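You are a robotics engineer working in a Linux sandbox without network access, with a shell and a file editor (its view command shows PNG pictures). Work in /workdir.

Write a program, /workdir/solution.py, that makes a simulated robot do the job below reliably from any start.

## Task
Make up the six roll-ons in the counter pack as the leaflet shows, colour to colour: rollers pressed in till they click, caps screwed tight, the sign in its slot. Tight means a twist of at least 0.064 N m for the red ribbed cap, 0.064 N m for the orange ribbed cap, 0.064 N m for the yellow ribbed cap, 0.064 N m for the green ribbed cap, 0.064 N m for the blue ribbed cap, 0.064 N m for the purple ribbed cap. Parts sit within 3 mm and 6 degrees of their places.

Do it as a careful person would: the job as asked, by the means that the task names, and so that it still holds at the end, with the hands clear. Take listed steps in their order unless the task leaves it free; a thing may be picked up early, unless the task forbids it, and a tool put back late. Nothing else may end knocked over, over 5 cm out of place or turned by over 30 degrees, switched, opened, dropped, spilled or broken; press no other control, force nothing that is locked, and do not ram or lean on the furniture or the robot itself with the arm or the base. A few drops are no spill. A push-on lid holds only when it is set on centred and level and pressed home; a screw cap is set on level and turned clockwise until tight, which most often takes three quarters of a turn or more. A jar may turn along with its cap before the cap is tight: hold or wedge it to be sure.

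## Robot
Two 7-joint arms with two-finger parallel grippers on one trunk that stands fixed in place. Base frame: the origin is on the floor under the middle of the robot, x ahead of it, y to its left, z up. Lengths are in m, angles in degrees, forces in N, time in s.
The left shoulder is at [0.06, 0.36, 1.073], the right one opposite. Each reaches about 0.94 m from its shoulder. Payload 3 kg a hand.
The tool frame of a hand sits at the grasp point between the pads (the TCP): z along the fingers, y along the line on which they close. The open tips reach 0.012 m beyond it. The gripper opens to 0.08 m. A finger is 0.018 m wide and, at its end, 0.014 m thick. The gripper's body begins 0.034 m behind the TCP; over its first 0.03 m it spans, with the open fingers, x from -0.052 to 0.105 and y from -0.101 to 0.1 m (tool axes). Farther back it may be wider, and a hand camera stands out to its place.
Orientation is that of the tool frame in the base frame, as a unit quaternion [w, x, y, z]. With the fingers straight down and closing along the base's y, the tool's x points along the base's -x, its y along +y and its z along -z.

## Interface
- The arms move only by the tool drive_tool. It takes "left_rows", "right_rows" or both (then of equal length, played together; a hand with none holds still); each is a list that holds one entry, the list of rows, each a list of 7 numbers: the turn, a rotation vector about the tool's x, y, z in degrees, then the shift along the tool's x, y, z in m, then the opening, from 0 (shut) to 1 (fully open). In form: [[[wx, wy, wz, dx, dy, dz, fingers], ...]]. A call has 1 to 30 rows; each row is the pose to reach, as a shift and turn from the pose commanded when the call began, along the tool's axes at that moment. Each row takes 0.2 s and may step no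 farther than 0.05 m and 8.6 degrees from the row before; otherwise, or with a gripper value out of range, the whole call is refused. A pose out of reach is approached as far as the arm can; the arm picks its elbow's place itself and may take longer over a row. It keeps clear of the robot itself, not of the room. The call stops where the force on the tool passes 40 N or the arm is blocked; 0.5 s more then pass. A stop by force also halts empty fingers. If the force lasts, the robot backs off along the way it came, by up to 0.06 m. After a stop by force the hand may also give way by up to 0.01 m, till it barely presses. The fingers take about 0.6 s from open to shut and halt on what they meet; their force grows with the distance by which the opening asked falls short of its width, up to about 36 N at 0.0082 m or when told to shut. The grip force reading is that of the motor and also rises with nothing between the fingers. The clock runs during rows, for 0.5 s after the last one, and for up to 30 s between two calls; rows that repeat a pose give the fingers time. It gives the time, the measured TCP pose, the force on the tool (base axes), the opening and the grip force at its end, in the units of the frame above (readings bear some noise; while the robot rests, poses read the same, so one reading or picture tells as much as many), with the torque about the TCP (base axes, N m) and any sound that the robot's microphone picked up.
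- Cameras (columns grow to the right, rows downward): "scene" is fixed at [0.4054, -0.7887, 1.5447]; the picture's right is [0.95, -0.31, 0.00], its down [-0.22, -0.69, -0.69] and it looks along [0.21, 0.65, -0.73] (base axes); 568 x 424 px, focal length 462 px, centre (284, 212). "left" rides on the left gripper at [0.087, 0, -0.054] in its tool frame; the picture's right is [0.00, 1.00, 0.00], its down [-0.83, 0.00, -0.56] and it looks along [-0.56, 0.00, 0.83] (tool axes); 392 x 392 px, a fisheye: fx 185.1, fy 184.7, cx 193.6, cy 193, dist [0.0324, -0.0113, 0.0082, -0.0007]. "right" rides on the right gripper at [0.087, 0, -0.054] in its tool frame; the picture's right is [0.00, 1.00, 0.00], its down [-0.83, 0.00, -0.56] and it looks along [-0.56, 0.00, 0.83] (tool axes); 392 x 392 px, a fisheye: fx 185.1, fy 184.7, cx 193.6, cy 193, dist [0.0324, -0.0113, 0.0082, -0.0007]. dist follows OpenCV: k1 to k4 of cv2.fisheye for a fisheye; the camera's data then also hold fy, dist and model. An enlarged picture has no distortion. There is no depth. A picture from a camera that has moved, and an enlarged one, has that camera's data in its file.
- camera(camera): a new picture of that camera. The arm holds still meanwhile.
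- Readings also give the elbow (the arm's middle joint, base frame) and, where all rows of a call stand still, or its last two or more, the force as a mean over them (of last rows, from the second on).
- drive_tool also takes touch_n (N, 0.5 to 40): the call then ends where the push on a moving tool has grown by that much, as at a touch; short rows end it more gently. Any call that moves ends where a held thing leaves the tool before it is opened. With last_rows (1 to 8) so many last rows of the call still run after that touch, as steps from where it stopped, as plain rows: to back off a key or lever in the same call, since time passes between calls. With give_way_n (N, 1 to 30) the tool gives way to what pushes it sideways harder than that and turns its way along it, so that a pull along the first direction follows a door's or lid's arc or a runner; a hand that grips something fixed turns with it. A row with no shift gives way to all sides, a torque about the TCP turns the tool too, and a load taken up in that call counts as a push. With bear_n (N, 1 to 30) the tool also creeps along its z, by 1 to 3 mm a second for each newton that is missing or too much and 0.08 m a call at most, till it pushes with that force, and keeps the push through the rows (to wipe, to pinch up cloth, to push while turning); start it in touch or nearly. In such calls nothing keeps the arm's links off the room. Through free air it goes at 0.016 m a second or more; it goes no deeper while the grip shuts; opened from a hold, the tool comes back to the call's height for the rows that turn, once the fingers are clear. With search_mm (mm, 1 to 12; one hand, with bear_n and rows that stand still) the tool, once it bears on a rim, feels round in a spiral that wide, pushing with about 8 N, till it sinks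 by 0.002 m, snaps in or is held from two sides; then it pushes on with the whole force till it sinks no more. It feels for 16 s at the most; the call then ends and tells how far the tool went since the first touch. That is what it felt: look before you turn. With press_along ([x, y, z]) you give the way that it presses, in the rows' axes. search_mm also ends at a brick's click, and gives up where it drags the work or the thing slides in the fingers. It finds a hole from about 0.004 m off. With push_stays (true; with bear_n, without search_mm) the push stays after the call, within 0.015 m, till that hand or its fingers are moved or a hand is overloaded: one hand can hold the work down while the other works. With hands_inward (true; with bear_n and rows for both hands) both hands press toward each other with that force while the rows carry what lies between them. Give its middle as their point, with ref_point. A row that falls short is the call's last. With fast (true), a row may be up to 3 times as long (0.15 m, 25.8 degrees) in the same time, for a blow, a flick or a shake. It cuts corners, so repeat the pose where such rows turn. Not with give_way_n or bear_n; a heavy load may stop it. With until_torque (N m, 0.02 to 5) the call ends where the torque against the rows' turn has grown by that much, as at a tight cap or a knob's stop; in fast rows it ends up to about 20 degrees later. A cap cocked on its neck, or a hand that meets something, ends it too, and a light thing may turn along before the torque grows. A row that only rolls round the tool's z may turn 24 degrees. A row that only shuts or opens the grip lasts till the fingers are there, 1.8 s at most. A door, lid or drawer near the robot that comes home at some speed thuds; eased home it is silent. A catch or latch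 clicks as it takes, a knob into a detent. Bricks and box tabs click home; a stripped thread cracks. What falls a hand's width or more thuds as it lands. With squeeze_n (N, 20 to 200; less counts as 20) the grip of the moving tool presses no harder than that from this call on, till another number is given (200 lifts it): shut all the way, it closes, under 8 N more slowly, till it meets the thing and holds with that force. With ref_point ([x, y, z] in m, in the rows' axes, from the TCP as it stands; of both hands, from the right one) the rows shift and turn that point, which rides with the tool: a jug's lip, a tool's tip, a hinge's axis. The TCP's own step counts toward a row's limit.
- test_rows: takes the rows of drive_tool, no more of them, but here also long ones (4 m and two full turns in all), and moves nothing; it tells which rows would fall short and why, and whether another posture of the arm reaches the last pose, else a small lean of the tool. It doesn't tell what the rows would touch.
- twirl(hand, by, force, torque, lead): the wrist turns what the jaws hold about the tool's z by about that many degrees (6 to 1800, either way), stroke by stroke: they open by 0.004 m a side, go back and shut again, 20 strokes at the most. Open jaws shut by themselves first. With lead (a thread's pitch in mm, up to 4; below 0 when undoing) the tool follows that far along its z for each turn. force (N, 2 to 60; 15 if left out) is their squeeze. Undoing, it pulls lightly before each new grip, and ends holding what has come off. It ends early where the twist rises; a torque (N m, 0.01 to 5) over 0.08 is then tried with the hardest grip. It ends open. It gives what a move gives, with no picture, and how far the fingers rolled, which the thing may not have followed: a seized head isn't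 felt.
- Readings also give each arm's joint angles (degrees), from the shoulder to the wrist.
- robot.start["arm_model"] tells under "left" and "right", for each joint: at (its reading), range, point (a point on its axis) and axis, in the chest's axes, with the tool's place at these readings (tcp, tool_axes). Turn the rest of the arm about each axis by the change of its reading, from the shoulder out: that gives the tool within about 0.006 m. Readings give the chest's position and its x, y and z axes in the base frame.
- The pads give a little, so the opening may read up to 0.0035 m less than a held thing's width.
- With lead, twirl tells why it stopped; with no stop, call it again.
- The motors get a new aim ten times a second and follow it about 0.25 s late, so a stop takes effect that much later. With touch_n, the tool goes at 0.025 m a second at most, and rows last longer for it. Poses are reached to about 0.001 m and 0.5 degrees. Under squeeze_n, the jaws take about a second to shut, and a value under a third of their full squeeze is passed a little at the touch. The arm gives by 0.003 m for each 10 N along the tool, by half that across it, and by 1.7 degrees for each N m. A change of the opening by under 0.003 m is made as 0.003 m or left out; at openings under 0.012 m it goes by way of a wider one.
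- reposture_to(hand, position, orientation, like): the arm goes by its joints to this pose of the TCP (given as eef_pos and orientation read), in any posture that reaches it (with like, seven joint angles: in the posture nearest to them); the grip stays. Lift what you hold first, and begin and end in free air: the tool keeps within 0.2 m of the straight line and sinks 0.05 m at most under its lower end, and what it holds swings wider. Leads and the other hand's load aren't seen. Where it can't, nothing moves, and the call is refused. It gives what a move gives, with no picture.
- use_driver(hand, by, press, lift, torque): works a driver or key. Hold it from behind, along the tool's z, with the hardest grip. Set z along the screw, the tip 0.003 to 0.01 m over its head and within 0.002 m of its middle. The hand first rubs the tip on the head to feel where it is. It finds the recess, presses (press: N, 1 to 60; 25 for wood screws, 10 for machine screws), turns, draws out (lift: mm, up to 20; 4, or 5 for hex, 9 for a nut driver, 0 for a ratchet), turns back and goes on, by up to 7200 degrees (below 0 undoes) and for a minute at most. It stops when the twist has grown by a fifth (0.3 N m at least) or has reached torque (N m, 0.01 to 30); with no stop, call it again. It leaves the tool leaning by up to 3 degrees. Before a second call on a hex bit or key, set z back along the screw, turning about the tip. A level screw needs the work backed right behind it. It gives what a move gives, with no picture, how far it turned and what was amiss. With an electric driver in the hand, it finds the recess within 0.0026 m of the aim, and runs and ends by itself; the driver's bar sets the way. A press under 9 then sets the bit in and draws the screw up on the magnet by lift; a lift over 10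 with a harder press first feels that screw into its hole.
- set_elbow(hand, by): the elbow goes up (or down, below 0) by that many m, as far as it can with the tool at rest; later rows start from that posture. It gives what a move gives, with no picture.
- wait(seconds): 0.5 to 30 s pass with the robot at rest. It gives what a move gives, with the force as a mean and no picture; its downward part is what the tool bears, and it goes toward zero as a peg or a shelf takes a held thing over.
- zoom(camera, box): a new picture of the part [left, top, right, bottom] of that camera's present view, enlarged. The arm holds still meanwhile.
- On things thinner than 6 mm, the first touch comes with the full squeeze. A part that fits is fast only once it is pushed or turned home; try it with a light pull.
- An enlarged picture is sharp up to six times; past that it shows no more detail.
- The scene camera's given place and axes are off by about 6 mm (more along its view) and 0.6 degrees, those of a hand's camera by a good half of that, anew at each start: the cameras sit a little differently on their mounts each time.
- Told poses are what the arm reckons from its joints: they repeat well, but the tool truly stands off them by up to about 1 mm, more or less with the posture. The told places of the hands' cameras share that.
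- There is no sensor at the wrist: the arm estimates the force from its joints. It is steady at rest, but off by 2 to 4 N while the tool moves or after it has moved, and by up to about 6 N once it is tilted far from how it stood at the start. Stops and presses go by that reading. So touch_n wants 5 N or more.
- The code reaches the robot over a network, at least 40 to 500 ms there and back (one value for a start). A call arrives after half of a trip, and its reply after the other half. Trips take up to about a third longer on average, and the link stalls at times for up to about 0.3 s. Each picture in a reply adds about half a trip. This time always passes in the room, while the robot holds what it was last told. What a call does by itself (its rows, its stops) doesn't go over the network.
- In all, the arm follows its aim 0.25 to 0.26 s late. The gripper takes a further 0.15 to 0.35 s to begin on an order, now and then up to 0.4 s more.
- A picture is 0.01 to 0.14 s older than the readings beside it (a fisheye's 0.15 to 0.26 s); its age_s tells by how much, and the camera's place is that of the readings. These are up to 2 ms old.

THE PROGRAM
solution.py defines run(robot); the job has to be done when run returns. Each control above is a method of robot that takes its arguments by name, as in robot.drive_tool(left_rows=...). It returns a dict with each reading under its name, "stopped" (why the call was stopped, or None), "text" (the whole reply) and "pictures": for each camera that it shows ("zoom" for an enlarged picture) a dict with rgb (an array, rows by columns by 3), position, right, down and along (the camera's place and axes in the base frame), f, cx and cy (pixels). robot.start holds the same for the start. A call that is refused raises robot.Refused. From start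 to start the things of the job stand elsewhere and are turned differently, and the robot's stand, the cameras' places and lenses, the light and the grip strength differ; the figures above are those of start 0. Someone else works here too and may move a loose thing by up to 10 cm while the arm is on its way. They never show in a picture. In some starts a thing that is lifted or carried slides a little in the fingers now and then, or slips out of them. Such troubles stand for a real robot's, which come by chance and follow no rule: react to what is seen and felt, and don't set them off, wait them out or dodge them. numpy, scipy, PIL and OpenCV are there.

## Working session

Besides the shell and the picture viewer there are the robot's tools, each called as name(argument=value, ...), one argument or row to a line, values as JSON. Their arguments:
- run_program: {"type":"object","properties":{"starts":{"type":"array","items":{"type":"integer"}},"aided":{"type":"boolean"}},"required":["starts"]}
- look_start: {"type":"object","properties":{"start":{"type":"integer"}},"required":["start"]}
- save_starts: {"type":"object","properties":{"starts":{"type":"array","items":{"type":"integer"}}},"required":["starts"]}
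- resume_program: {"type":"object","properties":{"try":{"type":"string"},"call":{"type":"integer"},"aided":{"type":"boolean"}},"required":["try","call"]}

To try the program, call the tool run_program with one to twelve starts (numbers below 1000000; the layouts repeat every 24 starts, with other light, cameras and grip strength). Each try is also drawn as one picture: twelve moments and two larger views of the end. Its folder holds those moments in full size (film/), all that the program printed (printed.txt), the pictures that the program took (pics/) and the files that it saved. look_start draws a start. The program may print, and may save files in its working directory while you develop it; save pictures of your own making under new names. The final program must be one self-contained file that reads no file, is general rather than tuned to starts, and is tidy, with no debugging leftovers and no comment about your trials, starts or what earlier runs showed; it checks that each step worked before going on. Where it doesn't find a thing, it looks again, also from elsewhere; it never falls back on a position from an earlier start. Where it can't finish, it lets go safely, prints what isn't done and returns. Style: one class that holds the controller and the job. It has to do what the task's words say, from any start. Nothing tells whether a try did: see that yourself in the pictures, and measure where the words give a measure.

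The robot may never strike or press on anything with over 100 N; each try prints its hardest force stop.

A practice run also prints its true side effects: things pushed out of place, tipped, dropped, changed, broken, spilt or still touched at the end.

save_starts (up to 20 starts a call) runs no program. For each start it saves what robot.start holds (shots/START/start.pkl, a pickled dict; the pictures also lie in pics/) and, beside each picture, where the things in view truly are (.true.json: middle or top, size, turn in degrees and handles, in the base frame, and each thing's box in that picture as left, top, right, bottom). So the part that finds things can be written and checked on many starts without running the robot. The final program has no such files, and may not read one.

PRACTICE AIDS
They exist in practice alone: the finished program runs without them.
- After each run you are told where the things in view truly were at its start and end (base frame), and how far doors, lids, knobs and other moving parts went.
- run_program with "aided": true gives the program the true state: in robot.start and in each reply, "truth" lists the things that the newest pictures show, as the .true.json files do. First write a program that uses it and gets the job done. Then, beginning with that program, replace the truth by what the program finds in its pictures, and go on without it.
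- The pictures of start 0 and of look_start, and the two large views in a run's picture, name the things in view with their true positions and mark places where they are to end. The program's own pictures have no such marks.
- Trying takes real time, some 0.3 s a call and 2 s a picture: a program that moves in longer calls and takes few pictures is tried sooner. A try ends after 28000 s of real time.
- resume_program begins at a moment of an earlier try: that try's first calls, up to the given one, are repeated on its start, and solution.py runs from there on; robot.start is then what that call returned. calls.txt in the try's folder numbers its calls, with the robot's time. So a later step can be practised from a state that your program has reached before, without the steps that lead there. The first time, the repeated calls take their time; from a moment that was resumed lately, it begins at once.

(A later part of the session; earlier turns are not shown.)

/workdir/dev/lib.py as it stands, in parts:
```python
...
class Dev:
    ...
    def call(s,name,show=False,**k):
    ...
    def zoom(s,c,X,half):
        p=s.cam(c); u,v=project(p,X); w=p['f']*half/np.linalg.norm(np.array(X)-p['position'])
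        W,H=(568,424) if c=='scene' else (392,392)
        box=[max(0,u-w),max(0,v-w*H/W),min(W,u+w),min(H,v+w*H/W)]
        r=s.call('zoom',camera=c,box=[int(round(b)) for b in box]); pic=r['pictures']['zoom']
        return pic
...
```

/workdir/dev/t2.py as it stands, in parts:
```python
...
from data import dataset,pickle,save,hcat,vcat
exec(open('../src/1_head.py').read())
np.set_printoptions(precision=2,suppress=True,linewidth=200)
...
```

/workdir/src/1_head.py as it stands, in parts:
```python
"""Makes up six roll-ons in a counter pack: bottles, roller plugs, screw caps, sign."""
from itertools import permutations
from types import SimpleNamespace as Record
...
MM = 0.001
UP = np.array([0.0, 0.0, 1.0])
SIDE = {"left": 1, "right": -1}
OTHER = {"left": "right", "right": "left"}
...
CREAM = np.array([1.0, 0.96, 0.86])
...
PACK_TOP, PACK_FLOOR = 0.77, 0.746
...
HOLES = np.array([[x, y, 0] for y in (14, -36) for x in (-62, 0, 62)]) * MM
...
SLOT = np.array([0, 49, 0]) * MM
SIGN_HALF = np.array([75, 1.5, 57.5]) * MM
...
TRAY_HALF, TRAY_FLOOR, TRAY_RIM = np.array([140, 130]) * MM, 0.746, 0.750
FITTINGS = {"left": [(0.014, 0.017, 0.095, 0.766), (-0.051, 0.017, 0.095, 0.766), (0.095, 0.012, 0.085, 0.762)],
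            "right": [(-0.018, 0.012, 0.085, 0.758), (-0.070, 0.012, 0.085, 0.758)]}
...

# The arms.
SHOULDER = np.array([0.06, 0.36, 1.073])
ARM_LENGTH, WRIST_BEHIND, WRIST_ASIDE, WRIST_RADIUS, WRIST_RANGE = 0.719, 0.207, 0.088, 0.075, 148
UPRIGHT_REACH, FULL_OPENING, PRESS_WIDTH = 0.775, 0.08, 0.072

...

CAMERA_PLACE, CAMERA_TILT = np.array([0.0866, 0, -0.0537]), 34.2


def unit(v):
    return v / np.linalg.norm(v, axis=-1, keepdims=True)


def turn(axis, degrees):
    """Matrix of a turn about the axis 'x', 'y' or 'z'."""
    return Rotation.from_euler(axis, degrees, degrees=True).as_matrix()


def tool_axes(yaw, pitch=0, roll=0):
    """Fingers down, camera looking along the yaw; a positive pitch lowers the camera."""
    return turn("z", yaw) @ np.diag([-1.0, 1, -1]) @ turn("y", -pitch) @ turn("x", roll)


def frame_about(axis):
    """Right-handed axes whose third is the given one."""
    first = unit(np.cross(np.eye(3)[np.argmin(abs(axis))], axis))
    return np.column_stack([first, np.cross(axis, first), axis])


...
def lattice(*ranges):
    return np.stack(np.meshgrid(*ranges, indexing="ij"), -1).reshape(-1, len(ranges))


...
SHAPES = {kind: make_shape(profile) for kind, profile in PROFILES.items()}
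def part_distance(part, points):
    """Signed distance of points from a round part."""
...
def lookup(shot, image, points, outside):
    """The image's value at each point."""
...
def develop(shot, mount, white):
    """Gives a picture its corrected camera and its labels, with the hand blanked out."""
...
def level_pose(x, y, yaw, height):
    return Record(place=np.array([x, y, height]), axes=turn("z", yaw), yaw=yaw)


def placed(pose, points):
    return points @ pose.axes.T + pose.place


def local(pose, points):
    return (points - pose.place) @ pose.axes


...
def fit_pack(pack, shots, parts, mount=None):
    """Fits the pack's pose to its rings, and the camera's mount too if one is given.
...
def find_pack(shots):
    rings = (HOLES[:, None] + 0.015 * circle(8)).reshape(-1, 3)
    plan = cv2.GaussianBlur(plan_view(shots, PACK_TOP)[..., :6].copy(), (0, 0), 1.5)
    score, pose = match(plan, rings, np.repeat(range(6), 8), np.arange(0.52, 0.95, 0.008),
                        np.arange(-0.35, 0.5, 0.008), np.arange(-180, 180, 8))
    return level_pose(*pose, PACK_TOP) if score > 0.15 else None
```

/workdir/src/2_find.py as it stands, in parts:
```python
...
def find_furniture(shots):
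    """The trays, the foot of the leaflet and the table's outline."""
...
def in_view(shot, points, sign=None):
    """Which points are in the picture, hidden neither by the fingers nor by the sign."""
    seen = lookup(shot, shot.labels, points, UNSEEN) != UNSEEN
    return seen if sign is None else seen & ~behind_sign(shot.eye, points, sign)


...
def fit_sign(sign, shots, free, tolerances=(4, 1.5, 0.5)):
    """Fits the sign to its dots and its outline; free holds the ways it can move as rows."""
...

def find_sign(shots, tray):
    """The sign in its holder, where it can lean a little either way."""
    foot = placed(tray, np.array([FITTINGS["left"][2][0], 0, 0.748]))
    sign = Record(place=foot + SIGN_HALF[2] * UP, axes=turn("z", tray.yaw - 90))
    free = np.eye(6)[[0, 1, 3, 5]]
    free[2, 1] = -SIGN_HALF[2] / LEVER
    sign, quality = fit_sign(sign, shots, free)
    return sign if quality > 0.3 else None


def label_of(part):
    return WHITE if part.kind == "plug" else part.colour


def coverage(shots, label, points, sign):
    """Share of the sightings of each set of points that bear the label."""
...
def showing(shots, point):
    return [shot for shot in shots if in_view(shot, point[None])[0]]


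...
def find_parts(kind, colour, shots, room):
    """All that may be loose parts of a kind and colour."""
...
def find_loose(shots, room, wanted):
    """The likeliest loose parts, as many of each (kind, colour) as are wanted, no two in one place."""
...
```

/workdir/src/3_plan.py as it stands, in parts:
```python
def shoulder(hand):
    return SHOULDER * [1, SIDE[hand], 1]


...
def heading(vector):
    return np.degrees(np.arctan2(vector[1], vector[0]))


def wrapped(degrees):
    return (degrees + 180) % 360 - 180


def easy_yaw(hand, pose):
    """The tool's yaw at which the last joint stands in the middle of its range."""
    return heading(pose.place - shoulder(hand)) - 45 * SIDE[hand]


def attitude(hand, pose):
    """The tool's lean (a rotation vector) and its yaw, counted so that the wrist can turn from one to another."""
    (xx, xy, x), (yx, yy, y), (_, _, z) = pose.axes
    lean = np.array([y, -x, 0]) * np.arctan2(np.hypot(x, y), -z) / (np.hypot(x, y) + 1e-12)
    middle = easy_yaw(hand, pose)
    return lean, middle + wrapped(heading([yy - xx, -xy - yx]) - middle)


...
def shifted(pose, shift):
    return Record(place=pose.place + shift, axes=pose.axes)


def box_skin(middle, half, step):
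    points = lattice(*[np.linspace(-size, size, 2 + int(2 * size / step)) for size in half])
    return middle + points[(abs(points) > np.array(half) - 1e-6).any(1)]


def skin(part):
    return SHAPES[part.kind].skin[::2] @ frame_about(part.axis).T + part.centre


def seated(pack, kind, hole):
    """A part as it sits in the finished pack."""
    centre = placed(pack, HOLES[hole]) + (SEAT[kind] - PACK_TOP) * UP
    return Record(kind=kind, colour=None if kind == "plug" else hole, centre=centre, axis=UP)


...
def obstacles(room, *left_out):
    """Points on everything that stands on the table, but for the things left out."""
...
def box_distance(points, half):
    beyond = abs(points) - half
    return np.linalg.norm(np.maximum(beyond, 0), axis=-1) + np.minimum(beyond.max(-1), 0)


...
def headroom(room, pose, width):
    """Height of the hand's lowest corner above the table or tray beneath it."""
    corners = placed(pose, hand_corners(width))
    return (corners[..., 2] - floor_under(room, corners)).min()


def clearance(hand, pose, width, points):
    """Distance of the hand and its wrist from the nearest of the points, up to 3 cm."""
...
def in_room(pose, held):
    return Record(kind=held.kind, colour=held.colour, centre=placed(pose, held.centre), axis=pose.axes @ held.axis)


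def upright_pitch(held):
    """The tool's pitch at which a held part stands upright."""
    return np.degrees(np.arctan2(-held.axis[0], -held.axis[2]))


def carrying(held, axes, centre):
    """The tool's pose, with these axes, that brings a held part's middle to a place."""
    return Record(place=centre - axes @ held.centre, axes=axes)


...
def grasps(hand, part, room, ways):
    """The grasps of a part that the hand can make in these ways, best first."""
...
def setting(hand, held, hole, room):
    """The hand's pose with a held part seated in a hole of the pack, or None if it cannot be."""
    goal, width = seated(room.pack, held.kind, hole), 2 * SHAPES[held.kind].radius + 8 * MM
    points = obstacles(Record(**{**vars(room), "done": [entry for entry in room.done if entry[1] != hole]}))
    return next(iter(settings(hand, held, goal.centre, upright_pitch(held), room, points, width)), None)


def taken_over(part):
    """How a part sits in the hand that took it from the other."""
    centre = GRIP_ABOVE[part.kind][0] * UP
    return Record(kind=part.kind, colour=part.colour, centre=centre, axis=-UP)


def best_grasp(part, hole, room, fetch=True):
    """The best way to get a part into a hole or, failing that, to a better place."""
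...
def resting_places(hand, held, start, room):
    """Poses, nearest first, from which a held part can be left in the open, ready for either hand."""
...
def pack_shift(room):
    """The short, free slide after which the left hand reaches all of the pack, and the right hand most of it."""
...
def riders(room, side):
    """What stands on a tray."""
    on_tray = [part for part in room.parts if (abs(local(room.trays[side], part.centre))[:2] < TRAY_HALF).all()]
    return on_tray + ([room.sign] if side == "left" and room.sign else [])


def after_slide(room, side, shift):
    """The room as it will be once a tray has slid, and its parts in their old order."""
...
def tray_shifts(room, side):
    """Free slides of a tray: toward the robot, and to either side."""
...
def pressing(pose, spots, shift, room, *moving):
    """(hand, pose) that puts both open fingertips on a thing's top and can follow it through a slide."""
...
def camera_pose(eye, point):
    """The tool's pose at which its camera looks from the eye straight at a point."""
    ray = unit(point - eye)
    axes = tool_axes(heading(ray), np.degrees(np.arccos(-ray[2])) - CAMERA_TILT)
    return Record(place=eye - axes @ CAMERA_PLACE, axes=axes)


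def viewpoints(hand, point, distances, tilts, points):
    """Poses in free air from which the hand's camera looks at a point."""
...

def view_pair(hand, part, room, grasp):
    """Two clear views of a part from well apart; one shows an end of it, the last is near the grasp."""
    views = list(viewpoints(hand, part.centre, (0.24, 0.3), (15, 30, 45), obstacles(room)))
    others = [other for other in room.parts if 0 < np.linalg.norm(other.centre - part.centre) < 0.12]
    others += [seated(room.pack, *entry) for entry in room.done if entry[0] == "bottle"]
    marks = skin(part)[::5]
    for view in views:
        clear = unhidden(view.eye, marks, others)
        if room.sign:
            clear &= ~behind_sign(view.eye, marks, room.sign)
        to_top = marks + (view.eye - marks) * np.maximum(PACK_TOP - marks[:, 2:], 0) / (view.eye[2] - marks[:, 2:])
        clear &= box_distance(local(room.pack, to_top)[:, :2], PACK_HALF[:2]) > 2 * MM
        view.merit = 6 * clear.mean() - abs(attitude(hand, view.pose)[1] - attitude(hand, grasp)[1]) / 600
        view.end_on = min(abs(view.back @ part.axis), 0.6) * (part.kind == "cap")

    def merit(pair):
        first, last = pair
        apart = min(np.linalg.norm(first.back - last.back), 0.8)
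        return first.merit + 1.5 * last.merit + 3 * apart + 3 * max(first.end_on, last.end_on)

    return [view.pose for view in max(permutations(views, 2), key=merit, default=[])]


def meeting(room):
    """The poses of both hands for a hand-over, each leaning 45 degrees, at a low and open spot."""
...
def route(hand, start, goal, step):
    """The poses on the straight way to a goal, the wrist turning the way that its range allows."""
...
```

```bash
cd /workdir; python3 - <<'E'
s=open('src/1_head.py').read()
s=s.replace("CAMERA_PLACE, CAMERA_TILT = np.array([0.0866, 0, -0.0537]), 34.2\n","""CAMERA_PLACE, CAMERA_TILT = np.array([0.0866, 0, -0.0537]), 34.2
CAMERA_AXES = Rotation.from_euler("zy", [90, -CAMERA_TILT], degrees=True).as_matrix()

# Places for the left hand; the right one's are mirrored.
PARK = np.array([0.45, 0.45, 1.08])
SURVEY_EYES = np.array([[0.55, 0.33, 1.15], [0.70, 0.12, 1.15], [0.90, 0.30, 1.15], [0.79, 0.55, 1.15]])
SURVEY_AIM = np.array([0.74, 0.33, 0.75])
SURVEY_TILES = np.array([[x, y, 0.75] for y in (0.10, 0.33, 0.56) for x in (0.63, 0.85)])
""")
open('src/1_head.py','w').write(s)
E
cat > src/4_job.py <<'E'


class Job:
    """The controller and the job. A step that has not worked raises RuntimeError, and run() recovers."""

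    def __init__(self, robot):
        self.robot, self.readings = robot, dict(robot.start)
        self.lens = {hand: robot.start["pictures"][hand] for hand in SIDE}
        self.aim = {hand: self.pose(hand) for hand in SIDE}
        self.width = dict.fromkeys(SIDE, FULL_OPENING)
        self.held = dict.fromkeys(SIDE)
        self.mount = {hand: np.zeros(6) for hand in SIDE}
        self.white = {hand: np.full(3, 190.0) for hand in SIDE}
        self.calibrated, self.room, self.tray_homes = False, None, None
        self.done, self.fast = [], []  # (kind, hole) of the parts put in, and of those pressed or screwed home
        self.sign_in = False
        self.steps_left = 90

    # Moving

    def pose(self, hand):
        w, x, y, z = self.readings[f"{hand}_orientation"]
        return Record(place=np.array(self.readings[f"{hand}_eef_pos"]),
                      axes=Rotation.from_quat([x, y, z, w]).as_matrix())

    def opening(self, hand):
        return self.readings[f"{hand}_opening"]

    def drive(self, hand, poses, **options):
        """Plays poses as rows. Returns the reply to the last call."""
        for first in range(0, len(poses), 30):
            start, chunk = self.aim[hand], poses[first:first + 30]
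            rows = [[*Rotation.from_matrix(start.axes.T @ pose.axes).as_rotvec(degrees=True),
                     *local(start, pose.place), self.width[hand] / FULL_OPENING] for pose in chunk]
            reply = self.robot.drive_tool(**{f"{hand}_rows": [np.round(rows, 6).tolist()]}, **options)
            self.readings.update(reply)
            astray = reply["stopped"] or "out of reach" in reply["text"]
            self.aim[hand] = self.pose(hand) if astray or "bear_n" in options else chunk[-1]
            if astray:
                break
        return reply

    def go(self, hand, goal, step=0.04, linger=0):
        """Moves straight through free air; with linger, stays that many rows for the arm to come to rest."""
        reply = self.drive(hand, route(hand, self.aim[hand], goal, step) + [goal] * linger)
        if linger:
            self.aim[hand] = self.pose(hand)
        if self.held[hand] and self.opening(hand) < self.held[hand].grip - 2.5 * MM:
            self.held[hand] = None
            raise RuntimeError("a part slipped out of the fingers")
        if reply["stopped"] or np.linalg.norm(self.pose(hand).place - goal.place) > 0.02:
            raise RuntimeError(f"the {hand} hand did not get there ({reply['stopped'] or 'out of reach'})")

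    def arrive(self, hand, goal, step=0.02):
        """Moves, comes to rest and takes out what error is left."""
        for _ in range(3):
            self.go(hand, goal, step, linger=6)
            pose = self.pose(hand)
            error, twist = np.linalg.norm(pose.place - goal.place), abs(pose.axes - goal.axes).max()
            if error < 0.25 * MM and twist < 0.004:
                return
        if error > 2 * MM:
            raise RuntimeError(f"the {hand} hand did not settle")

    def touch(self, hand, goal, force=7):
        """Moves slowly until something is felt. Returns how far short of the goal the hand is."""
        self.drive(hand, route(hand, self.aim[hand], goal, 3 * MM), touch_n=force)
        return np.linalg.norm(self.pose(hand).place - goal.place)

    def bear(self, hand, force, rows=8, **options):
        return self.drive(hand, [self.aim[hand]] * rows, bear_n=force, **options)

    def grip(self, hand, width):
        self.width[hand] = min(width, FULL_OPENING)
        self.drive(hand, [self.aim[hand]])
        return self.opening(hand)

    def rise(self, hand, height):
        start = self.aim[hand]
        if height > start.place[2] + MM:
            self.go(hand, shifted(start, (height - start.place[2]) * UP), 0.025)

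    def cruise_height(self, hand, goal):
        """The lowest height at which the hand and its load clear everything on the way to a goal."""
        start, held = self.aim[hand], self.held[hand]
        height = max(start.place[2], goal.place[2])
        if self.room is None:
            return height
        points = obstacles(self.room)

        def is_clear(pose):
            if headroom(self.room, pose, FULL_OPENING) < 0.02 or clearance(hand, pose, FULL_OPENING, points) < 0.015:
                return False
            load = load_points(pose, held)
            return not len(load) or (load[:, 2].min() > TRAY_RIM + 0.012 and tree.query(load)[0].min() > 0.012)

        tree, way = KDTree(points), [start] + route(hand, start, goal, 0.02)
        while height < 1.05 and not all(is_clear(shifted(pose, (height - pose.place[2]) * UP)) for pose in way):
            height += 0.015
        return height

    def travel(self, hand, goal, width=None, linger=0):
        """Goes up, across and down to a goal, and sets the opening on the way."""
        height = self.cruise_height(hand, goal)
        self.rise(hand, height)
        self.width[hand] = self.width[hand] if width is None else width
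        if height > goal.place[2] + MM:
            self.go(hand, shifted(goal, (height - goal.place[2]) * UP))
        self.go(hand, goal, 0.03 if height > goal.place[2] + MM else 0.04, linger)

    def park(self, hand):
        place = PARK * [1, SIDE[hand], 1]
        if np.linalg.norm(self.aim[hand].place - place) > 0.03:
            self.rise(hand, 0.97)
            self.go(hand, Record(place=place, axes=tool_axes(-45 * SIDE[hand])), 0.048)

    def take_turn(self, hand):
        """Clears the table of the other arm."""
        self.park(OTHER[hand])

    # Looking

    def look(self, hand, point, half):
        """An enlarged picture of what lies within half a width of a point."""
        tool, lens = self.pose(hand), self.lens[hand]
        ray = (local(tool, point) - CAMERA_PLACE) @ CAMERA_AXES
        aside = np.hypot(*ray[:2]) + 1e-9
        middle = [lens["cx"], lens["cy"]] + lens["f"] * np.arctan2(aside, ray[2]) * ray[:2] / aside
        span = lens["f"] * half / np.linalg.norm(ray)
        box = np.clip(np.r_[middle - span, middle + span], 0, len(lens["rgb"]))
        picture = self.robot.zoom(camera=hand, box=np.rint(box).astype(int).tolist())["pictures"]["zoom"]
        axes = Rotation.from_matrix(np.column_stack([picture[name] for name in ("right", "down", "along")])).as_matrix()
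        shot = Record(hand=hand, rgb=np.asarray(picture["rgb"]), told_eye=np.array(picture["position"]), told_axes=axes,
                      f=picture["f"], centre=np.array([picture["cx"], picture["cy"]]), tool=tool,
                      scale=picture["f"] / np.linalg.norm(ray), width=self.opening(hand))
        develop(shot, self.mount[hand], self.white[hand])
        return shot

    def in_pack(self):
        return [seated(self.room.pack, kind, hole) for kind, hole in self.done]

    def survey(self):
        """Looks over the whole table with both hands and finds everything on it."""
        shots, eyes = [], SURVEY_EYES + np.random.default_rng(self.steps_left).uniform(-0.015, 0.015, (4, 3))
        for hand, side in SIDE.items():
            self.take_turn(hand)
            self.rise(hand, 1.0)
            self.width[hand] = 0 if self.held[hand] else FULL_OPENING
            for eye in eyes:
                self.go(hand, camera_pose(eye * [1, side, 1], SURVEY_AIM * [1, side, 1]), linger=8)
                shots += [self.look(hand, tile * [1, side, 1], 0.14) for tile in SURVEY_TILES]
        pack = find_pack(shots)
        if pack is None:
            raise RuntimeError("the pack was not found")
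        if not self.calibrated:
            pack = self.calibrate(pack, shots)
        room = find_furniture(shots)
        room.done, room.pack = self.done, pack
        for _ in range(2):
            room.pack = fit_pack(room.pack, showing(shots, pack.place),
                                 [seated(room.pack, *entry) for entry in self.done])[0]
        in_holder = not self.sign_in and not any(held and held.kind == "sign" for held in self.held.values())
        room.sign = find_sign(shots[:len(shots) // 2], room.trays["left"]) if in_holder else None
        wanted = [(kind, None if kind == "plug" else hole) for kind in SHAPES for hole in range(6)
                  if (kind, hole) not in self.done]
        for held in filter(None, self.held.values()):
            if (held.kind, held.colour) in wanted:
                wanted.remove((held.kind, held.colour))
        room.parts = find_loose(shots, room, wanted)
        self.room, self.tray_homes = room, self.tray_homes or dict(room.trays)

    def calibrate(self, pack, survey):
        """Finds each camera's white and its true place on the hand from views of the pack."""
        room = find_furniture(survey)
        room.pack, room.done, room.parts = pack, [], []
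        room.sign = upright_sign(room.trays["left"])
        self.room = room
        for hand in ("right", "left"):
            self.take_turn(hand)
            views = list(viewpoints(hand, pack.place, (0.18, 0.22, 0.27, 0.33), (10, 34, 55), obstacles(room)))
            shots = []
            for view in sorted(spread_out(views, 8), key=lambda view: attitude(hand, view.pose)[1]):
                self.travel(hand, view.pose, linger=8)
                shots.append(self.look(hand, pack.place, 0.11))
            blank = placed(pack, lattice([-0.031, 0.031], [-0.04, -0.01, 0.02], [0]))
            tones = np.vstack([lookup(shot, shot.rgb.astype(float), blank, np.nan) for shot in shots])
            self.white[hand] = np.nanmedian(tones, 0) / CREAM
            afar = [shot for shot in survey if shot.hand == hand]
            for shot in shots + afar:
                develop(shot, self.mount[hand], self.white[hand])
            pack, mount, quality = fit_pack(pack, shots + showing(afar, pack.place), [], self.mount[hand])
            if np.sort(quality[:len(shots)])[1] < 0.5:
                raise RuntimeError("the views of the pack disagree")
            self.mount[hand] = mount
            for shot in afar:
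                develop(shot, mount, self.white[hand])
        self.calibrated = True
        return level_pose(*pack.place[:2], pack.yaw, PACK_TOP)

    def sight_pack(self, hand):
        """Corrects the pack's pose from where the hand is."""
        held = [in_room(self.pose(hand), self.held[hand])] if self.held[hand] and self.held[hand].kind != "sign" else []
        shot = self.look(hand, self.room.pack.place, 0.11)
        pack, _, quality = fit_pack(self.room.pack, [shot], self.in_pack() + held)
        if quality[0] < 0.5:
            raise RuntimeError("the pack is not where it was")
        self.room.pack = pack

    def inspect(self, grasp):
        """Takes a close look at the part that is to be grasped and returns it as it is found."""
        hand, part, room, shots = grasp.hand, grasp.part, self.room, []
        self.take_turn(hand)
        for pose in view_pair(hand, part, room, grasp.pose):
            self.travel(hand, pose, FULL_OPENING, linger=8)
            shots.append(self.look(hand, part.centre, SHAPES[part.kind].half + 0.035))
        others = [other for other in room.parts if other is not part]
        found = [fit for fit in find_parts(part.kind, part.colour, shots, room)
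                 if fit.quality > 0.4 and all(part_distance(other, fit.centre) > 0 for other in others)]
        if not found:
            raise RuntimeError(f"the {part.kind} is not where it was")
        fit = max(found, key=lambda fit: fit.quality - 10 * np.linalg.norm(fit.centre - part.centre))
        room.parts = others + [fit]
        return fit

    # Handling

    def pick(self, grasp):
        hand, part = grasp.hand, grasp.part
        self.take_turn(hand)
        above = shifted(grasp.pose, max(skin(part)[:, 2].max() + 0.025 - grasp.pose.place[2], 0.03) * UP)
        self.travel(hand, above, grasp.width)
        self.arrive(hand, above)
        shot = self.look(hand, part.centre, SHAPES[part.kind].half + 0.015)
        core = SHAPES[part.kind].core @ frame_about(part.axis).T + part.centre
        if in_view(shot, core, self.room.sign).mean() > 0.6 and coverage([shot], label_of(part), core, self.room.sign) < 0.3:
            raise RuntimeError(f"the {part.kind} has moved")
        if self.touch(hand, grasp.pose, 8) > 4 * MM:
            raise RuntimeError(f"the fingers met something beside the {part.kind}")
        self.room.parts = [other for other in self.room.parts if other is not part]
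        self.close_on(hand, grasp.held, *OPENINGS[part.kind][grasp.way])
        self.rise(hand, above.place[2])

    def close_on(self, hand, held, least, most):
        """Shuts the fingers on a thing and checks its width."""
        width = self.width[hand]
        opening = self.grip(hand, 0)
        if not least * MM < opening < most * MM:
            self.grip(hand, width)
            raise RuntimeError(f"the grip on the {held.kind} reads {opening / MM:.1f} mm")
        self.held[hand] = Record(**{**vars(held), "grip": opening})

    def release(self, hand, gap=4 * MM):
        self.held[hand] = None
        self.grip(hand, self.opening(hand) + 2 * gap + MM)

    def hand_over(self, giver):
        """The other hand takes the held part by its top."""
        taker, held, poses = OTHER[giver], self.held[giver], meeting(self.room)
        aside = {hand: np.array([0, 0.11 * side, 0]) for hand, side in SIDE.items()}
        self.travel(giver, shifted(poses[giver], aside[giver]))
        self.travel(taker, shifted(poses[taker], aside[taker]), 2 * SHAPES[held.kind].radius + 0.012)
        self.arrive(giver, poses[giver], 0.03)
        taken = taken_over(held)
        goal = carrying(taken, poses[taker].axes, placed(self.pose(giver), held.centre))
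        ready = shifted(goal, -0.035 * goal.axes[:, 2])
        try:
            self.arrive(taker, ready, 0.03)
            if self.touch(taker, goal) > 4 * MM:
                raise RuntimeError("the hands met")
            self.close_on(taker, taken, *OPENINGS[held.kind]["direct"])
            self.release(giver, 5 * MM)
        finally:
            leaving = giver if self.held[taker] else taker
            back = shifted(self.aim[leaving], -0.05 * self.aim[leaving].axes[:, 2])
            self.go(leaving, back, 0.015)
            self.go(leaving, shifted(back, aside[leaving]))
            self.park(leaving)
        return taker

    def hole_for(self, part):
        if part.kind != "plug":
            return part.colour
        holes = [hole for hole in range(6) if ("plug", hole) not in self.done]
        return min(holes, key=lambda hole: placed(self.room.pack, HOLES[hole])[1], default=0)

    def set_down(self, hand):
        """Leaves the held part in the open, so that it can be taken in a better way."""
        held, room = self.held[hand], self.room
        self.take_turn(hand)
        poses = list(islice(resting_places(hand, held, self.aim[hand].place, room), 150))
        if not poses:
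            raise RuntimeError(f"there is no room to set the {held.kind} down")

        def is_handy(pose):
            grasp = best_grasp(in_room(pose, held), self.hole_for(held), room, fetch=False)
            return grasp is not None and grasp.merit > 0.5

        pose = next(filter(is_handy, poses), poses[0])
        self.travel(hand, shifted(pose, 0.012 * UP), linger=4)
        self.touch(hand, pose, 6)
        self.release(hand)
        room.parts.append(in_room(pose, held))
        self.rise(hand, pose.place[2] + 0.04)

    def slide(self, pose, spots, shift, *moving):
        """Presses the fingertips on a loose thing's top and draws it along."""
        hand, tool = pressing(pose, spots, shift, self.room, *moving)
        if hand is None:
            raise RuntimeError("there is no place to press on what has to slide")
        self.take_turn(hand)
        self.travel(hand, tool, PRESS_WIDTH, linger=4)
        if self.touch(hand, shifted(tool, -0.013 * UP)) < MM:
            raise RuntimeError("what has to slide is not there")
        self.bear(hand, 14, 5)
        self.drive(hand, route(hand, self.aim[hand], shifted(self.aim[hand], shift), 5 * MM), bear_n=14)
        self.rise(hand, self.aim[hand].place[2] + 0.03)
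        return hand

    def slide_tray(self, side, shift):
        tray, (x, _, _, top) = self.room.trays[side], FITTINGS[side][1]
        self.slide(tray, [(x, y, top, 0) for y in (0, -0.04, 0.04)], shift, tray, *riders(self.room, side))
        self.survey()

    def bring_pack_near(self):
        for _ in range(3):
            pack, shift = self.room.pack, pack_shift(self.room)
            reach = np.linalg.norm((placed(pack, np.vstack([HOLES, SLOT])) - shoulder("left"))[:, :2], axis=1).max()
            if np.linalg.norm(shift) < (0.035 if reach < UPRIGHT_REACH + 0.008 else MM):
                return
            spots = [(0, y, PACK_TOP, 90) for y in (-0.011, 0.037)] + [(x, -0.005, PACK_TOP, 0) for x in (-0.031, 0.031)]
            spots += [(x, y, PACK_TOP, yaw) for x, y, yaw in
                      ((-0.084, 0, 0), (0.084, 0, 0), (-0.04, -0.011, 90), (0.04, -0.011, 90))]
            hand = self.slide(pack, spots, shift, pack)
            self.room.pack = level_pose(*(pack.place + shift)[:2], pack.yaw, PACK_TOP)
            views = viewpoints(hand, self.room.pack.place, (0.28, 0.34), (15, 30), obstacles(self.room))
            view = min(views, key=lambda view: abs(attitude(hand, view.pose)[1] - attitude(hand, self.aim[hand])[1]))
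            self.travel(hand, view.pose, FULL_OPENING, linger=8)
            self.room.pack = find_pack([self.look(hand, self.room.pack.place, 0.15)] * 2) or self.room.pack
            self.sight_pack(hand)

    # The job

    def put_in(self, hand, hole):
        """Sets the held part into or onto its place in the pack."""
        held = self.held[hand]
        for _ in range(3):
            goal = setting(hand, held, hole, self.room)
            if goal is None:
                raise RuntimeError("the hole is out of reach")
            self.travel(hand, shifted(goal, (0.885 - goal.place[2]) * UP), linger=8)
            self.sight_pack(hand)
            goal = carrying(held, goal.axes, seated(self.room.pack, held.kind, hole).centre + PROUD[held.kind] * UP)
            self.arrive(hand, shifted(goal, (ENTRY[held.kind] + 5 * MM) * UP))
            deepest = shifted(goal, -5 * MM * UP)
            if self.touch(hand, deepest) > 5 * MM + ENTRY[held.kind] / 2:
                self.bear(hand, 10, 2, search_mm=4, press_along=(-UP @ goal.axes).tolist())
                self.touch(hand, shifted(self.aim[hand], (deepest.place[2] - self.aim[hand].place[2]) * UP))
            if self.pose(hand).place[2] - goal.place[2] < ENTRY[held.kind] / 2:
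                self.release(hand)
                self.done.append((held.kind, hole))
                self.rise(hand, goal.place[2] + 0.03)
                return
        raise RuntimeError(f"the {held.kind} does not go in")

    def feel_top(self, hand, hole, height):
        """Brings the shut fingertips down on what stands in a hole. Returns the height of its top."""
        goal = Record(place=placed(self.room.pack, HOLES[hole]) * (1 - UP) + (height + FINGERTIP) * UP,
                      axes=tool_axes(attitude(hand, self.aim[hand])[1]))
        self.travel(hand, shifted(goal, 0.015 * UP), 0)
        self.arrive(hand, shifted(goal, 0.009 * UP))
        self.touch(hand, shifted(goal, -6 * MM * UP), 6)
        return self.pose(hand).place[2] - FINGERTIP

    def press_plug(self, hand, hole):
        self.feel_top(hand, hole, PLUG_TOP)
        for force in (25, 33):
            if self.bear(hand, force, 10).get("heard"):
                break
        self.rise(hand, PLUG_TOP + 0.04)

    def screw_cap(self, hand, hole):
        middle = seated(self.room.pack, "cap", hole).centre
        for stroke, force in enumerate((12, 12, 14, 28)):
            place = middle + (max(6 - 2.2 * stroke, 0) + 8) * MM * UP
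            yaw = easy_yaw(hand, Record(place=place))
            start = Record(place=place, axes=tool_axes(yaw + STROKE / 2))
            if not stroke:
                self.travel(hand, shifted(start, 0.025 * UP), 0.031)
            self.arrive(hand, start, 0.01)
            self.close_on(hand, Record(kind="cap", colour=hole), *OPENINGS["cap"]["direct"])
            self.held[hand] = None
            self.bear(hand, force, 6)
            self.drive(hand, route(hand, self.aim[hand], Record(place=self.aim[hand].place, axes=turn("z", -STROKE) @ self.aim[hand].axes), 1), bear_n=force)
            self.release(hand, 5 * MM)
        self.rise(hand, middle[2] + 0.045)
        self.feel_top(hand, hole, CAP_TOP)
        self.rise(hand, CAP_TOP + 0.04)

    def secure(self, kind, hole):
        spot = placed(self.room.pack, HOLES[hole])
        hand = min(SIDE, key=lambda hand: np.linalg.norm(self.aim[hand].place - spot))
        self.take_turn(hand)
        (self.press_plug if kind == "plug" else self.screw_cap)(hand, hole)
        self.fast.append((kind, hole))

    def make_room(self, parts, merit):
        """Moves a neighbour or a tray, if that gives a grasp with a better merit."""
        room, options = self.room, []
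        for part in parts:
            hole = self.hole_for(part)
            for other in room.parts:
                if other is not part and part_distance(other, part.centre) < 0.04:
                    rest = Record(**{**vars(room), "parts": [one for one in room.parts if one is not other]})
                    after = best_grasp(part, hole, rest)
                    for fetch in [grasp for hand in SIDE for grasp in grasps(hand, other, room, ["fetch"])[:1]]:
                        options += [(min(after.merit, fetch.merit), fetch, None)] if after else []
            index = [other is part for other in room.parts].index(True)
            for side, tray in room.trays.items():
                if box_distance(local(tray, part.centre)[:2], TRAY_HALF) < 0.12:
                    for shift in tray_shifts(room, side):
                        slid = after_slide(room, side, shift)
                        after = best_grasp(slid.parts[index], hole, slid)
                        options += [(after.merit - 1, side, shift)] if after else []
        gain, thing, shift = max(options, key=lambda option: option[0], default=(-np.inf, None, None))
        if gain <= merit + 0.5:
            return False
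        if shift is not None:
            self.slide_tray(thing, shift)
            return True
        other = self.inspect(thing)
        fetch = grasps(thing.hand, other, self.room, ["fetch"])
        if fetch:
            self.pick(fetch[0])
            self.set_down(thing.hand)
        return True

    def advance(self, kind):
        """Puts in the handiest part of a kind, or makes one handier."""
        parts = sorted((part for part in self.room.parts if part.kind == kind), key=lambda part: part.centre[0])
        if not parts:
            raise RuntimeError(f"a {kind} was not found")
        grasp = None
        for fetch, part in product((False, True), parts):
            option = best_grasp(part, self.hole_for(part), self.room, fetch)
            if option and (grasp is None or option.merit > grasp.merit):
                grasp = option
            if grasp and grasp.merit > -1:
                break
        if (grasp is None or grasp.merit < -2.5) and self.make_room(parts, grasp.merit if grasp else -99):
            return
        if grasp is None:
            raise RuntimeError(f"there is no way to grasp a {kind}")
        part = self.inspect(grasp)
        grasp = best_grasp(part, self.hole_for(part), self.room)
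        if grasp is None:
            return
        self.pick(grasp)
        if grasp.way == "fetch":
            self.set_down(grasp.hand)
        else:
            self.put_in(self.hand_over(grasp.hand) if grasp.way == "hand over" else grasp.hand, self.hole_for(part))

    def make_up(self):
        self.bring_pack_near()
        for kind in SHAPES:
            while sum(entry[0] == kind for entry in (self.done if kind == "bottle" else self.fast)) < 6:
                self.steps_left -= 1
                if self.steps_left < 0:
                    raise RuntimeError("too many steps")
                loose = [entry for entry in self.done if entry[0] != "bottle" and entry not in self.fast]
                self.secure(*loose[0]) if loose else self.advance(kind)

    def run(self):
        while self.steps_left > 0:
            try:
                self.survey()
                for hand in SIDE:
                    if self.held[hand]:
                        self.set_down(hand)
                self.make_up()
                break
            except (RuntimeError, self.robot.Refused) as setback:
                print(f"Setback: {setback}.")
                self.steps_left -= 4
        for hand in SIDE:
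            self.park(hand)


def run(robot):
    Job(robot).run()
E
python3 - <<'E'
s=open('/workdir/src/1_head.py').read()
s=s.replace("import permutations","import islice, permutations, product")
s=s.replace('''
# The arms.''','''PROUD = {"bottle": 0, "plug": 0.0015, "cap": 0.006}  # Height above the seat at which a part first rests.
ENTRY = {"bottle": 0.024, "plug": 0.007, "cap": 0.018}  # Its way down to there from the mouth that it enters.
PLUG_TOP, CAP_TOP = 0.823, 0.828
OPENINGS = {"bottle": {"direct": (17, 22), "hand over": (17, 22), "fetch": (11, 70)},  # What a good grip reads, in mm.
            "plug": {"direct": (11.5, 15), "hand over": (7, 10), "fetch": (6, 25)},
            "cap": {"direct": (18, 22), "hand over": (18, 22), "fetch": (16, 37)}}

# The arms.''').replace("UPRIGHT_REACH, FULL_OPENING, PRESS_WIDTH = 0.775, 0.08, 0.072","UPRIGHT_REACH, FULL_OPENING, PRESS_WIDTH, FINGERTIP, STROKE = 0.775, 0.08, 0.072, 0.012, 270")
open('/workdir/src/1_head.py','w').write(s)
s=open('/workdir/src/2_find.py').read()
s=s.replace('''def find_sign(shots, tray):
    """The sign in its holder, where it can lean a little either way."""
    foot = placed(tray, np.array([FITTINGS["left"][2][0], 0, 0.748]))
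    sign = Record(place=foot + SIGN_HALF[2] * UP, axes=turn("z", tray.yaw - 90))
''','''def upright_sign(tray):
    foot = placed(tray, np.array([FITTINGS["left"][2][0], 0, 0.748]))
    return Record(place=foot + SIGN_HALF[2] * UP, axes=turn("z", heading(tray.axes[:, 0]) - 90))


def find_sign(shots, tray):
    """The sign in its holder, where it can lean a little either way."""
''').replace("fit_sign(sign, shots, free)\n    return","fit_sign(upright_sign(tray), shots, free)\n    return")
open('/workdir/src/2_find.py','w').write(s)
s=open('/workdir/src/3_plan.py').read()
s=s.replace('''def view_pair(''','''def spread_out(views, count):
    """So many of the views, as unlike in yaw and tilt as they can be."""
    marks = np.array([np.r_[unit(view.back[:2]), view.tilt / 45] for view in views])
    chosen = [0]
    for _ in range(count - 1):
        chosen.append(np.linalg.norm(marks[:, None] - marks[chosen], axis=-1).min(1).argmax())
    return [views[index] for index in chosen]


def view_pair(''')
s=s.replace('''def upright_pitch(''','''def load_points(pose, held):
    """Points on what a hand holds."""
    if held is None:
        return np.zeros((0, 3))
    return placed(pose, placed(held, box_skin(0, SIGN_HALF, 0.015)) if held.kind == "sign" else skin(held)[::3])


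def upright_pitch(''')
open('/workdir/src/3_plan.py','w').write(s)
E
python3 -c "
from scipy.spatial.transform import Rotation as R
print(R.from_euler('zy',[90,-34.2],degrees=True).as_matrix().T.round(3))"
```

```text
[[ 0.     1.     0.   ]
 [-0.827  0.    -0.562]
 [-0.562  0.     0.827]]
```

```bash
cd /workdir; python3 - <<'E'
s=open('src/4_job.py').read()
s=s.replace('''    def bear(self, hand, force, rows=8, **options):
        return self.drive(hand, [self.aim[hand]] * rows, bear_n=force, **options)
''','''    def bear(self, hand, force, still, poses=(), **options):
        """Presses along the fingers, first at rest for some rows, then through the poses."""
        return self.drive(hand, [self.aim[hand]] * still + list(poses), bear_n=force, **options)
''')
s=s.replace('''        self.bear(hand, 14, 5)
        self.drive(hand, route(hand, self.aim[hand], shifted(self.aim[hand], shift), 5 * MM), bear_n=14)
''','''        self.bear(hand, 14, 5, [shifted(self.aim[hand], share * shift) for share in np.linspace(0, 1, 25)])
''')
s=s.replace('''            self.bear(hand, force, 6)
            self.drive(hand, route(hand, self.aim[hand], Record(place=self.aim[hand].place, axes=turn("z", -STROKE) @ self.aim[hand].axes), 1), bear_n=force)
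''','''            start = self.aim[hand]
            self.bear(hand, force, 5, [Record(place=start.place, axes=start.axes @ turn("z", angle))
                                       for angle in np.linspace(0, STROKE, 25)])
''')
open('src/4_job.py','w').write(s)
E
cat > dev/dbg.py <<'E'


# ---- debugging harness (aided runs only) ----
import pickle, time, base64, traceback
np.set_printoptions(precision=1, suppress=True, linewidth=200)
class Spy:
    def __init__(s, robot): s.r, s.n, s.truth, s.start, s.Refused, s.t = robot, N0, robot.start.get('truth') or [], dict(robot.start), robot.Refused, 0
    def __getattr__(s, name):
        def f(**k):
            r = getattr(s.r, name)(**k); s.n += 1; s.t = r.get('t', s.t); s.last = r
            if r.get('truth') is not None: s.truth = r['truth']
            extra = [l for l in r['text'].split('\n') if not any(l.startswith(w) for w in ('left_', 'right_', 'chest', 't:')) and 'stops so far' not in l] if name != 'zoom' else []
            if extra and (VERB or 'touch_n' not in k): print(f'   [{s.n}]', ' | '.join(extra)[:260])
            return r
        return f
def brief(a):
    if isinstance(a, Record):
        if hasattr(a, 'way'): return f'{a.hand} {a.way} m{a.merit:.1f} {a.part.kind}{a.part.colour} {a.part.centre*1e3} yaw{attitude(a.hand,a.pose)[1]-easy_yaw(a.hand,a.pose):.0f} lean{np.degrees(np.linalg.norm(attitude(a.hand,a.pose)[0])):.0f}'
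        return ''
    if isinstance(a, np.ndarray): return str(a * 1e3)
    return str(a) if isinstance(a, (str, int, float)) else ''
class Dbg(Job):
    def err(s, p):
        T = [t for t in s.robot.truth if p.kind in t['name'] and (p.colour is None or COLOURS[p.colour] in t['name'])]
        if not T: return None, 'no truth'
        t = min(T, key=lambda t: np.linalg.norm(p.centre - t['centre'])); e = (np.array(t['centre']) - p.centre) * 1e3
        if p.kind == 'plug' and np.linalg.norm(e) > 15: return None, 'no truth'
        return e, f"tilt {t['tilt']} (est {np.degrees(np.arccos(np.clip(p.axis[2], -1, 1))):.0f})"
    def pack_err(s):
        T = [t for t in s.robot.truth if 'pack' in t['name']]
        return f"pack err {(T[0]['centre'] - s.room.pack.place)[:2] * 1e3} {wrapped(T[0]['yaw'] - s.room.pack.yaw):.1f}" if T else ''
    def survey(s):
        super().survey(); r = s.room
        print('  survey', s.pack_err(), 'sign', r.sign is not None, ' '.join(f'{p.kind[0]}{p.colour if p.colour is not None else ""}:{p.quality*100:.0f}' for p in r.parts), 'mount', s.mount['left'] * 1e3, s.mount['right'] * 1e3)
    def sight_pack(s, hand):
        old = s.room.pack
        try: super().sight_pack(hand)
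        finally:
            o = f'  sight {s.pack_err()} moved {(s.room.pack.place - old.place)[:2] * 1e3} {s.room.pack.yaw-old.yaw:.1f}'
            if s.held[hand] and s.held[hand].kind != 'sign':
                e, t = s.err(in_room(s.pose(hand), s.held[hand])); o += f' HELD {s.held[hand].kind} {None if e is None else e @ s.pose(hand).axes} {t}'
            print(o)
    def inspect(s, g):
        p = super().inspect(g); print(f'  INSP {p.kind} q{p.quality:.2f} vote {p.vote:.2f} err', *s.err(p)); return p
    def touch(s, hand, goal, force=7):
        d = super().touch(hand, goal, force); print(f'  touch [{s.robot.n}] short {d*1e3:.1f} z {s.pose(hand).place[2]*1e3:.1f} F{np.array(s.readings[hand+"_force"])}'); return d
    def bear(s, hand, force, still, poses=(), **o):
        r = super().bear(hand, force, still, poses, **o); print(f'  bear [{s.robot.n}] {force} {"search" if "search_mm" in o else ""} at {s.pose(hand).place*1e3} F{np.array(s.readings[hand+"_force"])} op {s.opening(hand)*1e3:.1f}'); return r
    def close_on(s, hand, held, a, b):
        super().close_on(hand, held, a, b); print(f'  grip {s.opening(hand)*1e3:.1f} F{np.array(s.readings[hand+"_force"])}')
    def checkpoint(s):
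        st = {k: v for k, v in vars(s).items() if k not in ('robot', 'lens', 'readings')}
        st['lens'] = {h: {**{k: s.lens[h][k] for k in ('f', 'cx', 'cy')}, 'rgb': [0] * 392} for h in SIDE}
        st['readings'] = {k: v for k, v in s.readings.items() if k not in ('pictures', 'truth')}
        open('states.pkl', 'ab').write(pickle.dumps((s.robot.n, st)))
def logged(name, save):
    inner = getattr(Dbg, name)
    def f(s, *a, **k):
        if save: s.checkpoint()
        print(f'{"*" if save else ""}[{s.robot.n} t{s.robot.t:.0f} c{time.process_time():.0f}] {name}', *map(brief, a))
        try: return inner(s, *a, **k)
        except RuntimeError: s.checkpoint(); raise
    setattr(Dbg, name, f)
for name in ('pick', 'hand_over', 'put_in', 'set_down', 'slide_tray', 'make_room', 'advance', 'secure', 'bring_pack_near', 'place_sign', 'survey'):
    if hasattr(Dbg, name): logged(name, name in ('advance', 'secure', 'bring_pack_near', 'place_sign', 'put_in', 'hand_over'))
def run(robot):
    spy = Spy(robot)
    if STATE:
        job = Dbg.__new__(Dbg); vars(job).update(pickle.loads(base64.b64decode(STATE))); job.robot = spy
    else: job = Dbg(spy)
    try: main(job)
    except Exception: print(traceback.format_exc()[-900:])
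    print('END', spy.n, 'calls t', spy.t, 'cpu %.0f' % time.process_time(), 'done', len(job.done), 'fast', len(job.fast), 'sign', job.sign_in)
    print('\n' * PAD)
E
cat > dev/build.py <<'E'
"""build.py final | dbg [main.py] [RUNDIRPREFIX call]"""
import sys,glob,pickle,base64
src=''.join(open(f).read() for f in sorted(glob.glob('/workdir/src/*.py')))
if sys.argv[1]!='final':
    main=open(sys.argv[2]).read() if len(sys.argv)>2 and sys.argv[2]!='-' else 'def main(job): job.run()\n'
    st,n='',0
    if len(sys.argv)>3:
        f=open(glob.glob(f'/workdir/runs/{sys.argv[3]}')[0]+'/states.pkl','rb'); n=int(sys.argv[4]); S={}
        while True:
            try: k,v=pickle.load(f); S.setdefault(k,v)
            except EOFError: break
        st=base64.b64encode(pickle.dumps(S[n])).decode()
    src+=f'\nSTATE={st!r}\nN0={n}\nVERB=False\nPAD=0\n'+open('/workdir/dev/dbg.py').read()+main
open('/workdir/solution.py','w').write(src); compile(src,'s','exec')
E
cat > dev/m1.py <<'E'
def main(job):
    job.survey(); job.bring_pack_near()
    for i in range(8):
        if len(job.done)<6: job.advance('bottle')
E
python3 dev/build.py dbg dev/m1.py; python3 -m pyflakes solution.py 2>&1 | head
```

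```text
python3.13: No module named pyflakes
```

run_program(
  starts=[4],
  aided=true,
)

```text
start 4: the program ran to its end; ended at 85 s after 61 calls; force stops 0; side effects: none; picture: runs/023_start4/film.png
truly, at the start (base frame, m): counter pack middle [0.79, 0.04, 0.755], turned 71.0 degrees; red slim bottle middle [0.768, 0.399, 0.778], turned 54.0 degrees; orange slim bottle middle [0.64, 0.255, 0.778], turned -142.0 degrees; yellow slim bottle middle [0.807, 0.271, 0.778], turned 71.0 degrees; green slim bottle middle [0.657, 0.553, 0.75], turned -174.0 degrees; blue slim bottle middle [0.62, 0.377, 0.778], turned 84.0 degrees; purple slim bottle middle [0.544, 0.336, 0.772], turned 176.0 degrees; black sign middle [0.813, 0.376, 0.805], turned -88.0 degrees; roller plug middle [0.607, -0.11, 0.753], turned 28.0 degrees; red ribbed cap middle [0.861, -0.142, 0.75], turned -15.0 degrees; roller plug middle [0.731, -0.268, 0.753], turned -2.0 degrees; orange ribbed cap middle [0.651, -0.336, 0.757], turned 52.0 degrees; roller plug middle [0.654, -0.168, 0.753], turned -17.0 degrees; yellow ribbed cap middle [0.762, -0.186, 0.757], turned -67.0 degrees; roller plug middle [0.543, -0.266, 0.747], turned 174.0 degrees; green ribbed cap middle [0.596, -0.163, 0.757], turned -117.0 degrees
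truly, at the end (base frame, m): counter pack middle [0.79, 0.04, 0.755], turned 71.0 degrees; red slim bottle middle [0.768, 0.399, 0.778], turned 54.0 degrees; orange slim bottle middle [0.64, 0.255, 0.778], turned -142.0 degrees; yellow slim bottle middle [0.807, 0.271, 0.778], turned 71.0 degrees; green slim bottle middle [0.657, 0.553, 0.75], turned -174.0 degrees; blue slim bottle middle [0.62, 0.377, 0.778], turned 84.0 degrees; purple slim bottle middle [0.544, 0.336, 0.772], turned 176.0 degrees; black sign middle [0.813, 0.376, 0.805], turned -88.0 degrees; roller plug middle [0.607, -0.11, 0.753], turned 28.0 degrees; red ribbed cap middle [0.861, -0.142, 0.75], turned -15.0 degrees; roller plug middle [0.731, -0.268, 0.753], turned -2.0 degrees; orange ribbed cap middle [0.651, -0.336, 0.757], turned 52.0 degrees; roller plug middle [0.654, -0.168, 0.753], turned -17.0 degrees; yellow ribbed cap middle [0.762, -0.186, 0.757], turned -67.0 degrees; roller plug middle [0.543, -0.266, 0.747], turned 174.0 degrees; green ribbed cap middle [0.596, -0.163, 0.757], turned -117.0 degrees
[0 t0 c0] survey
   [1] right joints allow a turn about the tool's z of: [230.0, -200.0]
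   [2] left joints allow a turn about the tool's z of: [210.0, -110.0]
   [9] left joints allow a turn about the tool's z of: [320.0, -30.0]
   [16] left joints allow a turn about the tool's z of: [80.0, -270.0]
   [17] left joints allow a turn about the tool's z of: [40.0, -310.0]
   [24] left joints allow a turn about the tool's z of: [120.0, -230.0]
   [31] left joints allow a turn about the tool's z of: [200.0, -230.0]
   [32] right joints allow a turn about the tool's z of: [120.0, -210.0]
   [39] right joints allow a turn about the tool's z of: [40.0, -300.0]
   [46] right joints allow a turn about the tool's z of: [270.0, -70.0]
   [47] right joints allow a turn about the tool's z of: [310.0, -30.0]
   [54] right joints allow a turn about the tool's z of: [230.0, -110.0]
   [61] right hand out of reach, approached as far as the arm can: row 20 (row 20: the arm is stretched; short by 0.027 m and 7.0 degrees) | right joints allow a turn about the tool's z of: [50.0, -280.0]
   ~~~~^^^^^
  File "solution.py", line 1537, in main
    job.survey(); job.bring_pack_near()
    ~~~~~~~~~~^^
  File "solution.py", line 1522, in f
    try: return inner(s, *a, **k)
                ~~~~~^^^^^^^^^^^^
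  File "solution.py", line 1494, in survey
    super().survey(); r = s.room
    ~~~~~~~~~~~~~~^^
  File "solution.py", line 1122, in survey
    pack = self.calibrate(pack, shots)
  File "solution.py", line 1149, in calibrate
    self.travel(hand, view.pose, linger=8)
    ~~~~~~~~~~~^^^^^^^^^^^^^^^^^^^^^^^^^^^
  File "solution.py", line 1074, in travel
    self.go(hand, shifted(goal, (height - goal.place[2]) * UP))
    ~~~~~~~^^^^^^^^^^^^^^^^^^^^^^^^^^^^^^^^^^^^^^^^^^^^^^^^^^^^
  File "solution.py", line 1017, in go
    raise RuntimeError(f"the {hand} hand did not get there ({reply['stopped'] or 'out of reach'})")
RuntimeError: the right hand did not get there (out of reach)

END 61 calls t 84.4 cpu 3 done 0 fast 0 sign False
```

```bash
cd /workdir; python3 - <<'E'
s=open('src/4_job.py').read()
i=s.index('    def cruise_height(');j=s.index('    def park(')
s=s[:i]+'''    def cruise_height(self, hand, goal):
        """The least height that the hand must keep for it and its load to clear everything on the way."""
        start, held, points = self.aim[hand], self.held[hand], obstacles(self.room)
        tree = KDTree(points)

        def is_clear(pose):
            if headroom(self.room, pose, FULL_OPENING) < 0.02 or clearance(hand, pose, FULL_OPENING, points) < 0.015:
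                return False
            load = load_points(pose, held)
            return not len(load) or (load[:, 2].min() > TRAY_RIM + 0.012 and tree.query(load)[0].min() > 0.012)

        for height in np.arange(0.785, 1.05, 0.015):
            first, last = at_least(start, height), at_least(goal, height)
            if all(map(is_clear, [first] + route(hand, first, last, 0.02))):
                break
        return height

    def travel(self, hand, goal, width=None, linger=0):
        """Goes up, across and down to a goal, and sets the opening on the way."""
        height = self.cruise_height(hand, goal)
        self.rise(hand, height)
        self.width[hand] = self.width[hand] if width is None else width
        if height > goal.place[2]:
            self.go(hand, at_least(goal, height))
        self.go(hand, goal, 0.025 if height > goal.place[2] else 0.04, linger)

'''+s[j:]
s=s.replace('''        start = self.aim[hand]
        if height > start.place[2] + MM:
            self.go(hand, shifted(start, (height - start.place[2]) * UP), 0.025)
''','''        if height > self.aim[hand].place[2] + MM:
            self.go(hand, at_least(self.aim[hand], height), 0.025)
''')
open('src/4_job.py','w').write(s)
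s=open('src/3_plan.py').read()
s=s.replace('''def box_skin(''','''def at_least(pose, height):
    return shifted(pose, max(height - pose.place[2], 0) * UP)


def box_skin(''')
open('src/3_plan.py','w').write(s)
s=open('dev/dbg.py').read()
s=s.replace("and 'stops so far' not in l]","and 'stops so far' not in l and 'joints allow' not in l]")
open('dev/dbg.py','w').write(s)
E
python3 dev/build.py dbg dev/m1.py; wc -l src/*.py solution.py
```

```text
   330 src/1_head.py
   239 src/2_find.py
   400 src/3_plan.py
   488 src/4_job.py
  1540 solution.py
  2997 total
```

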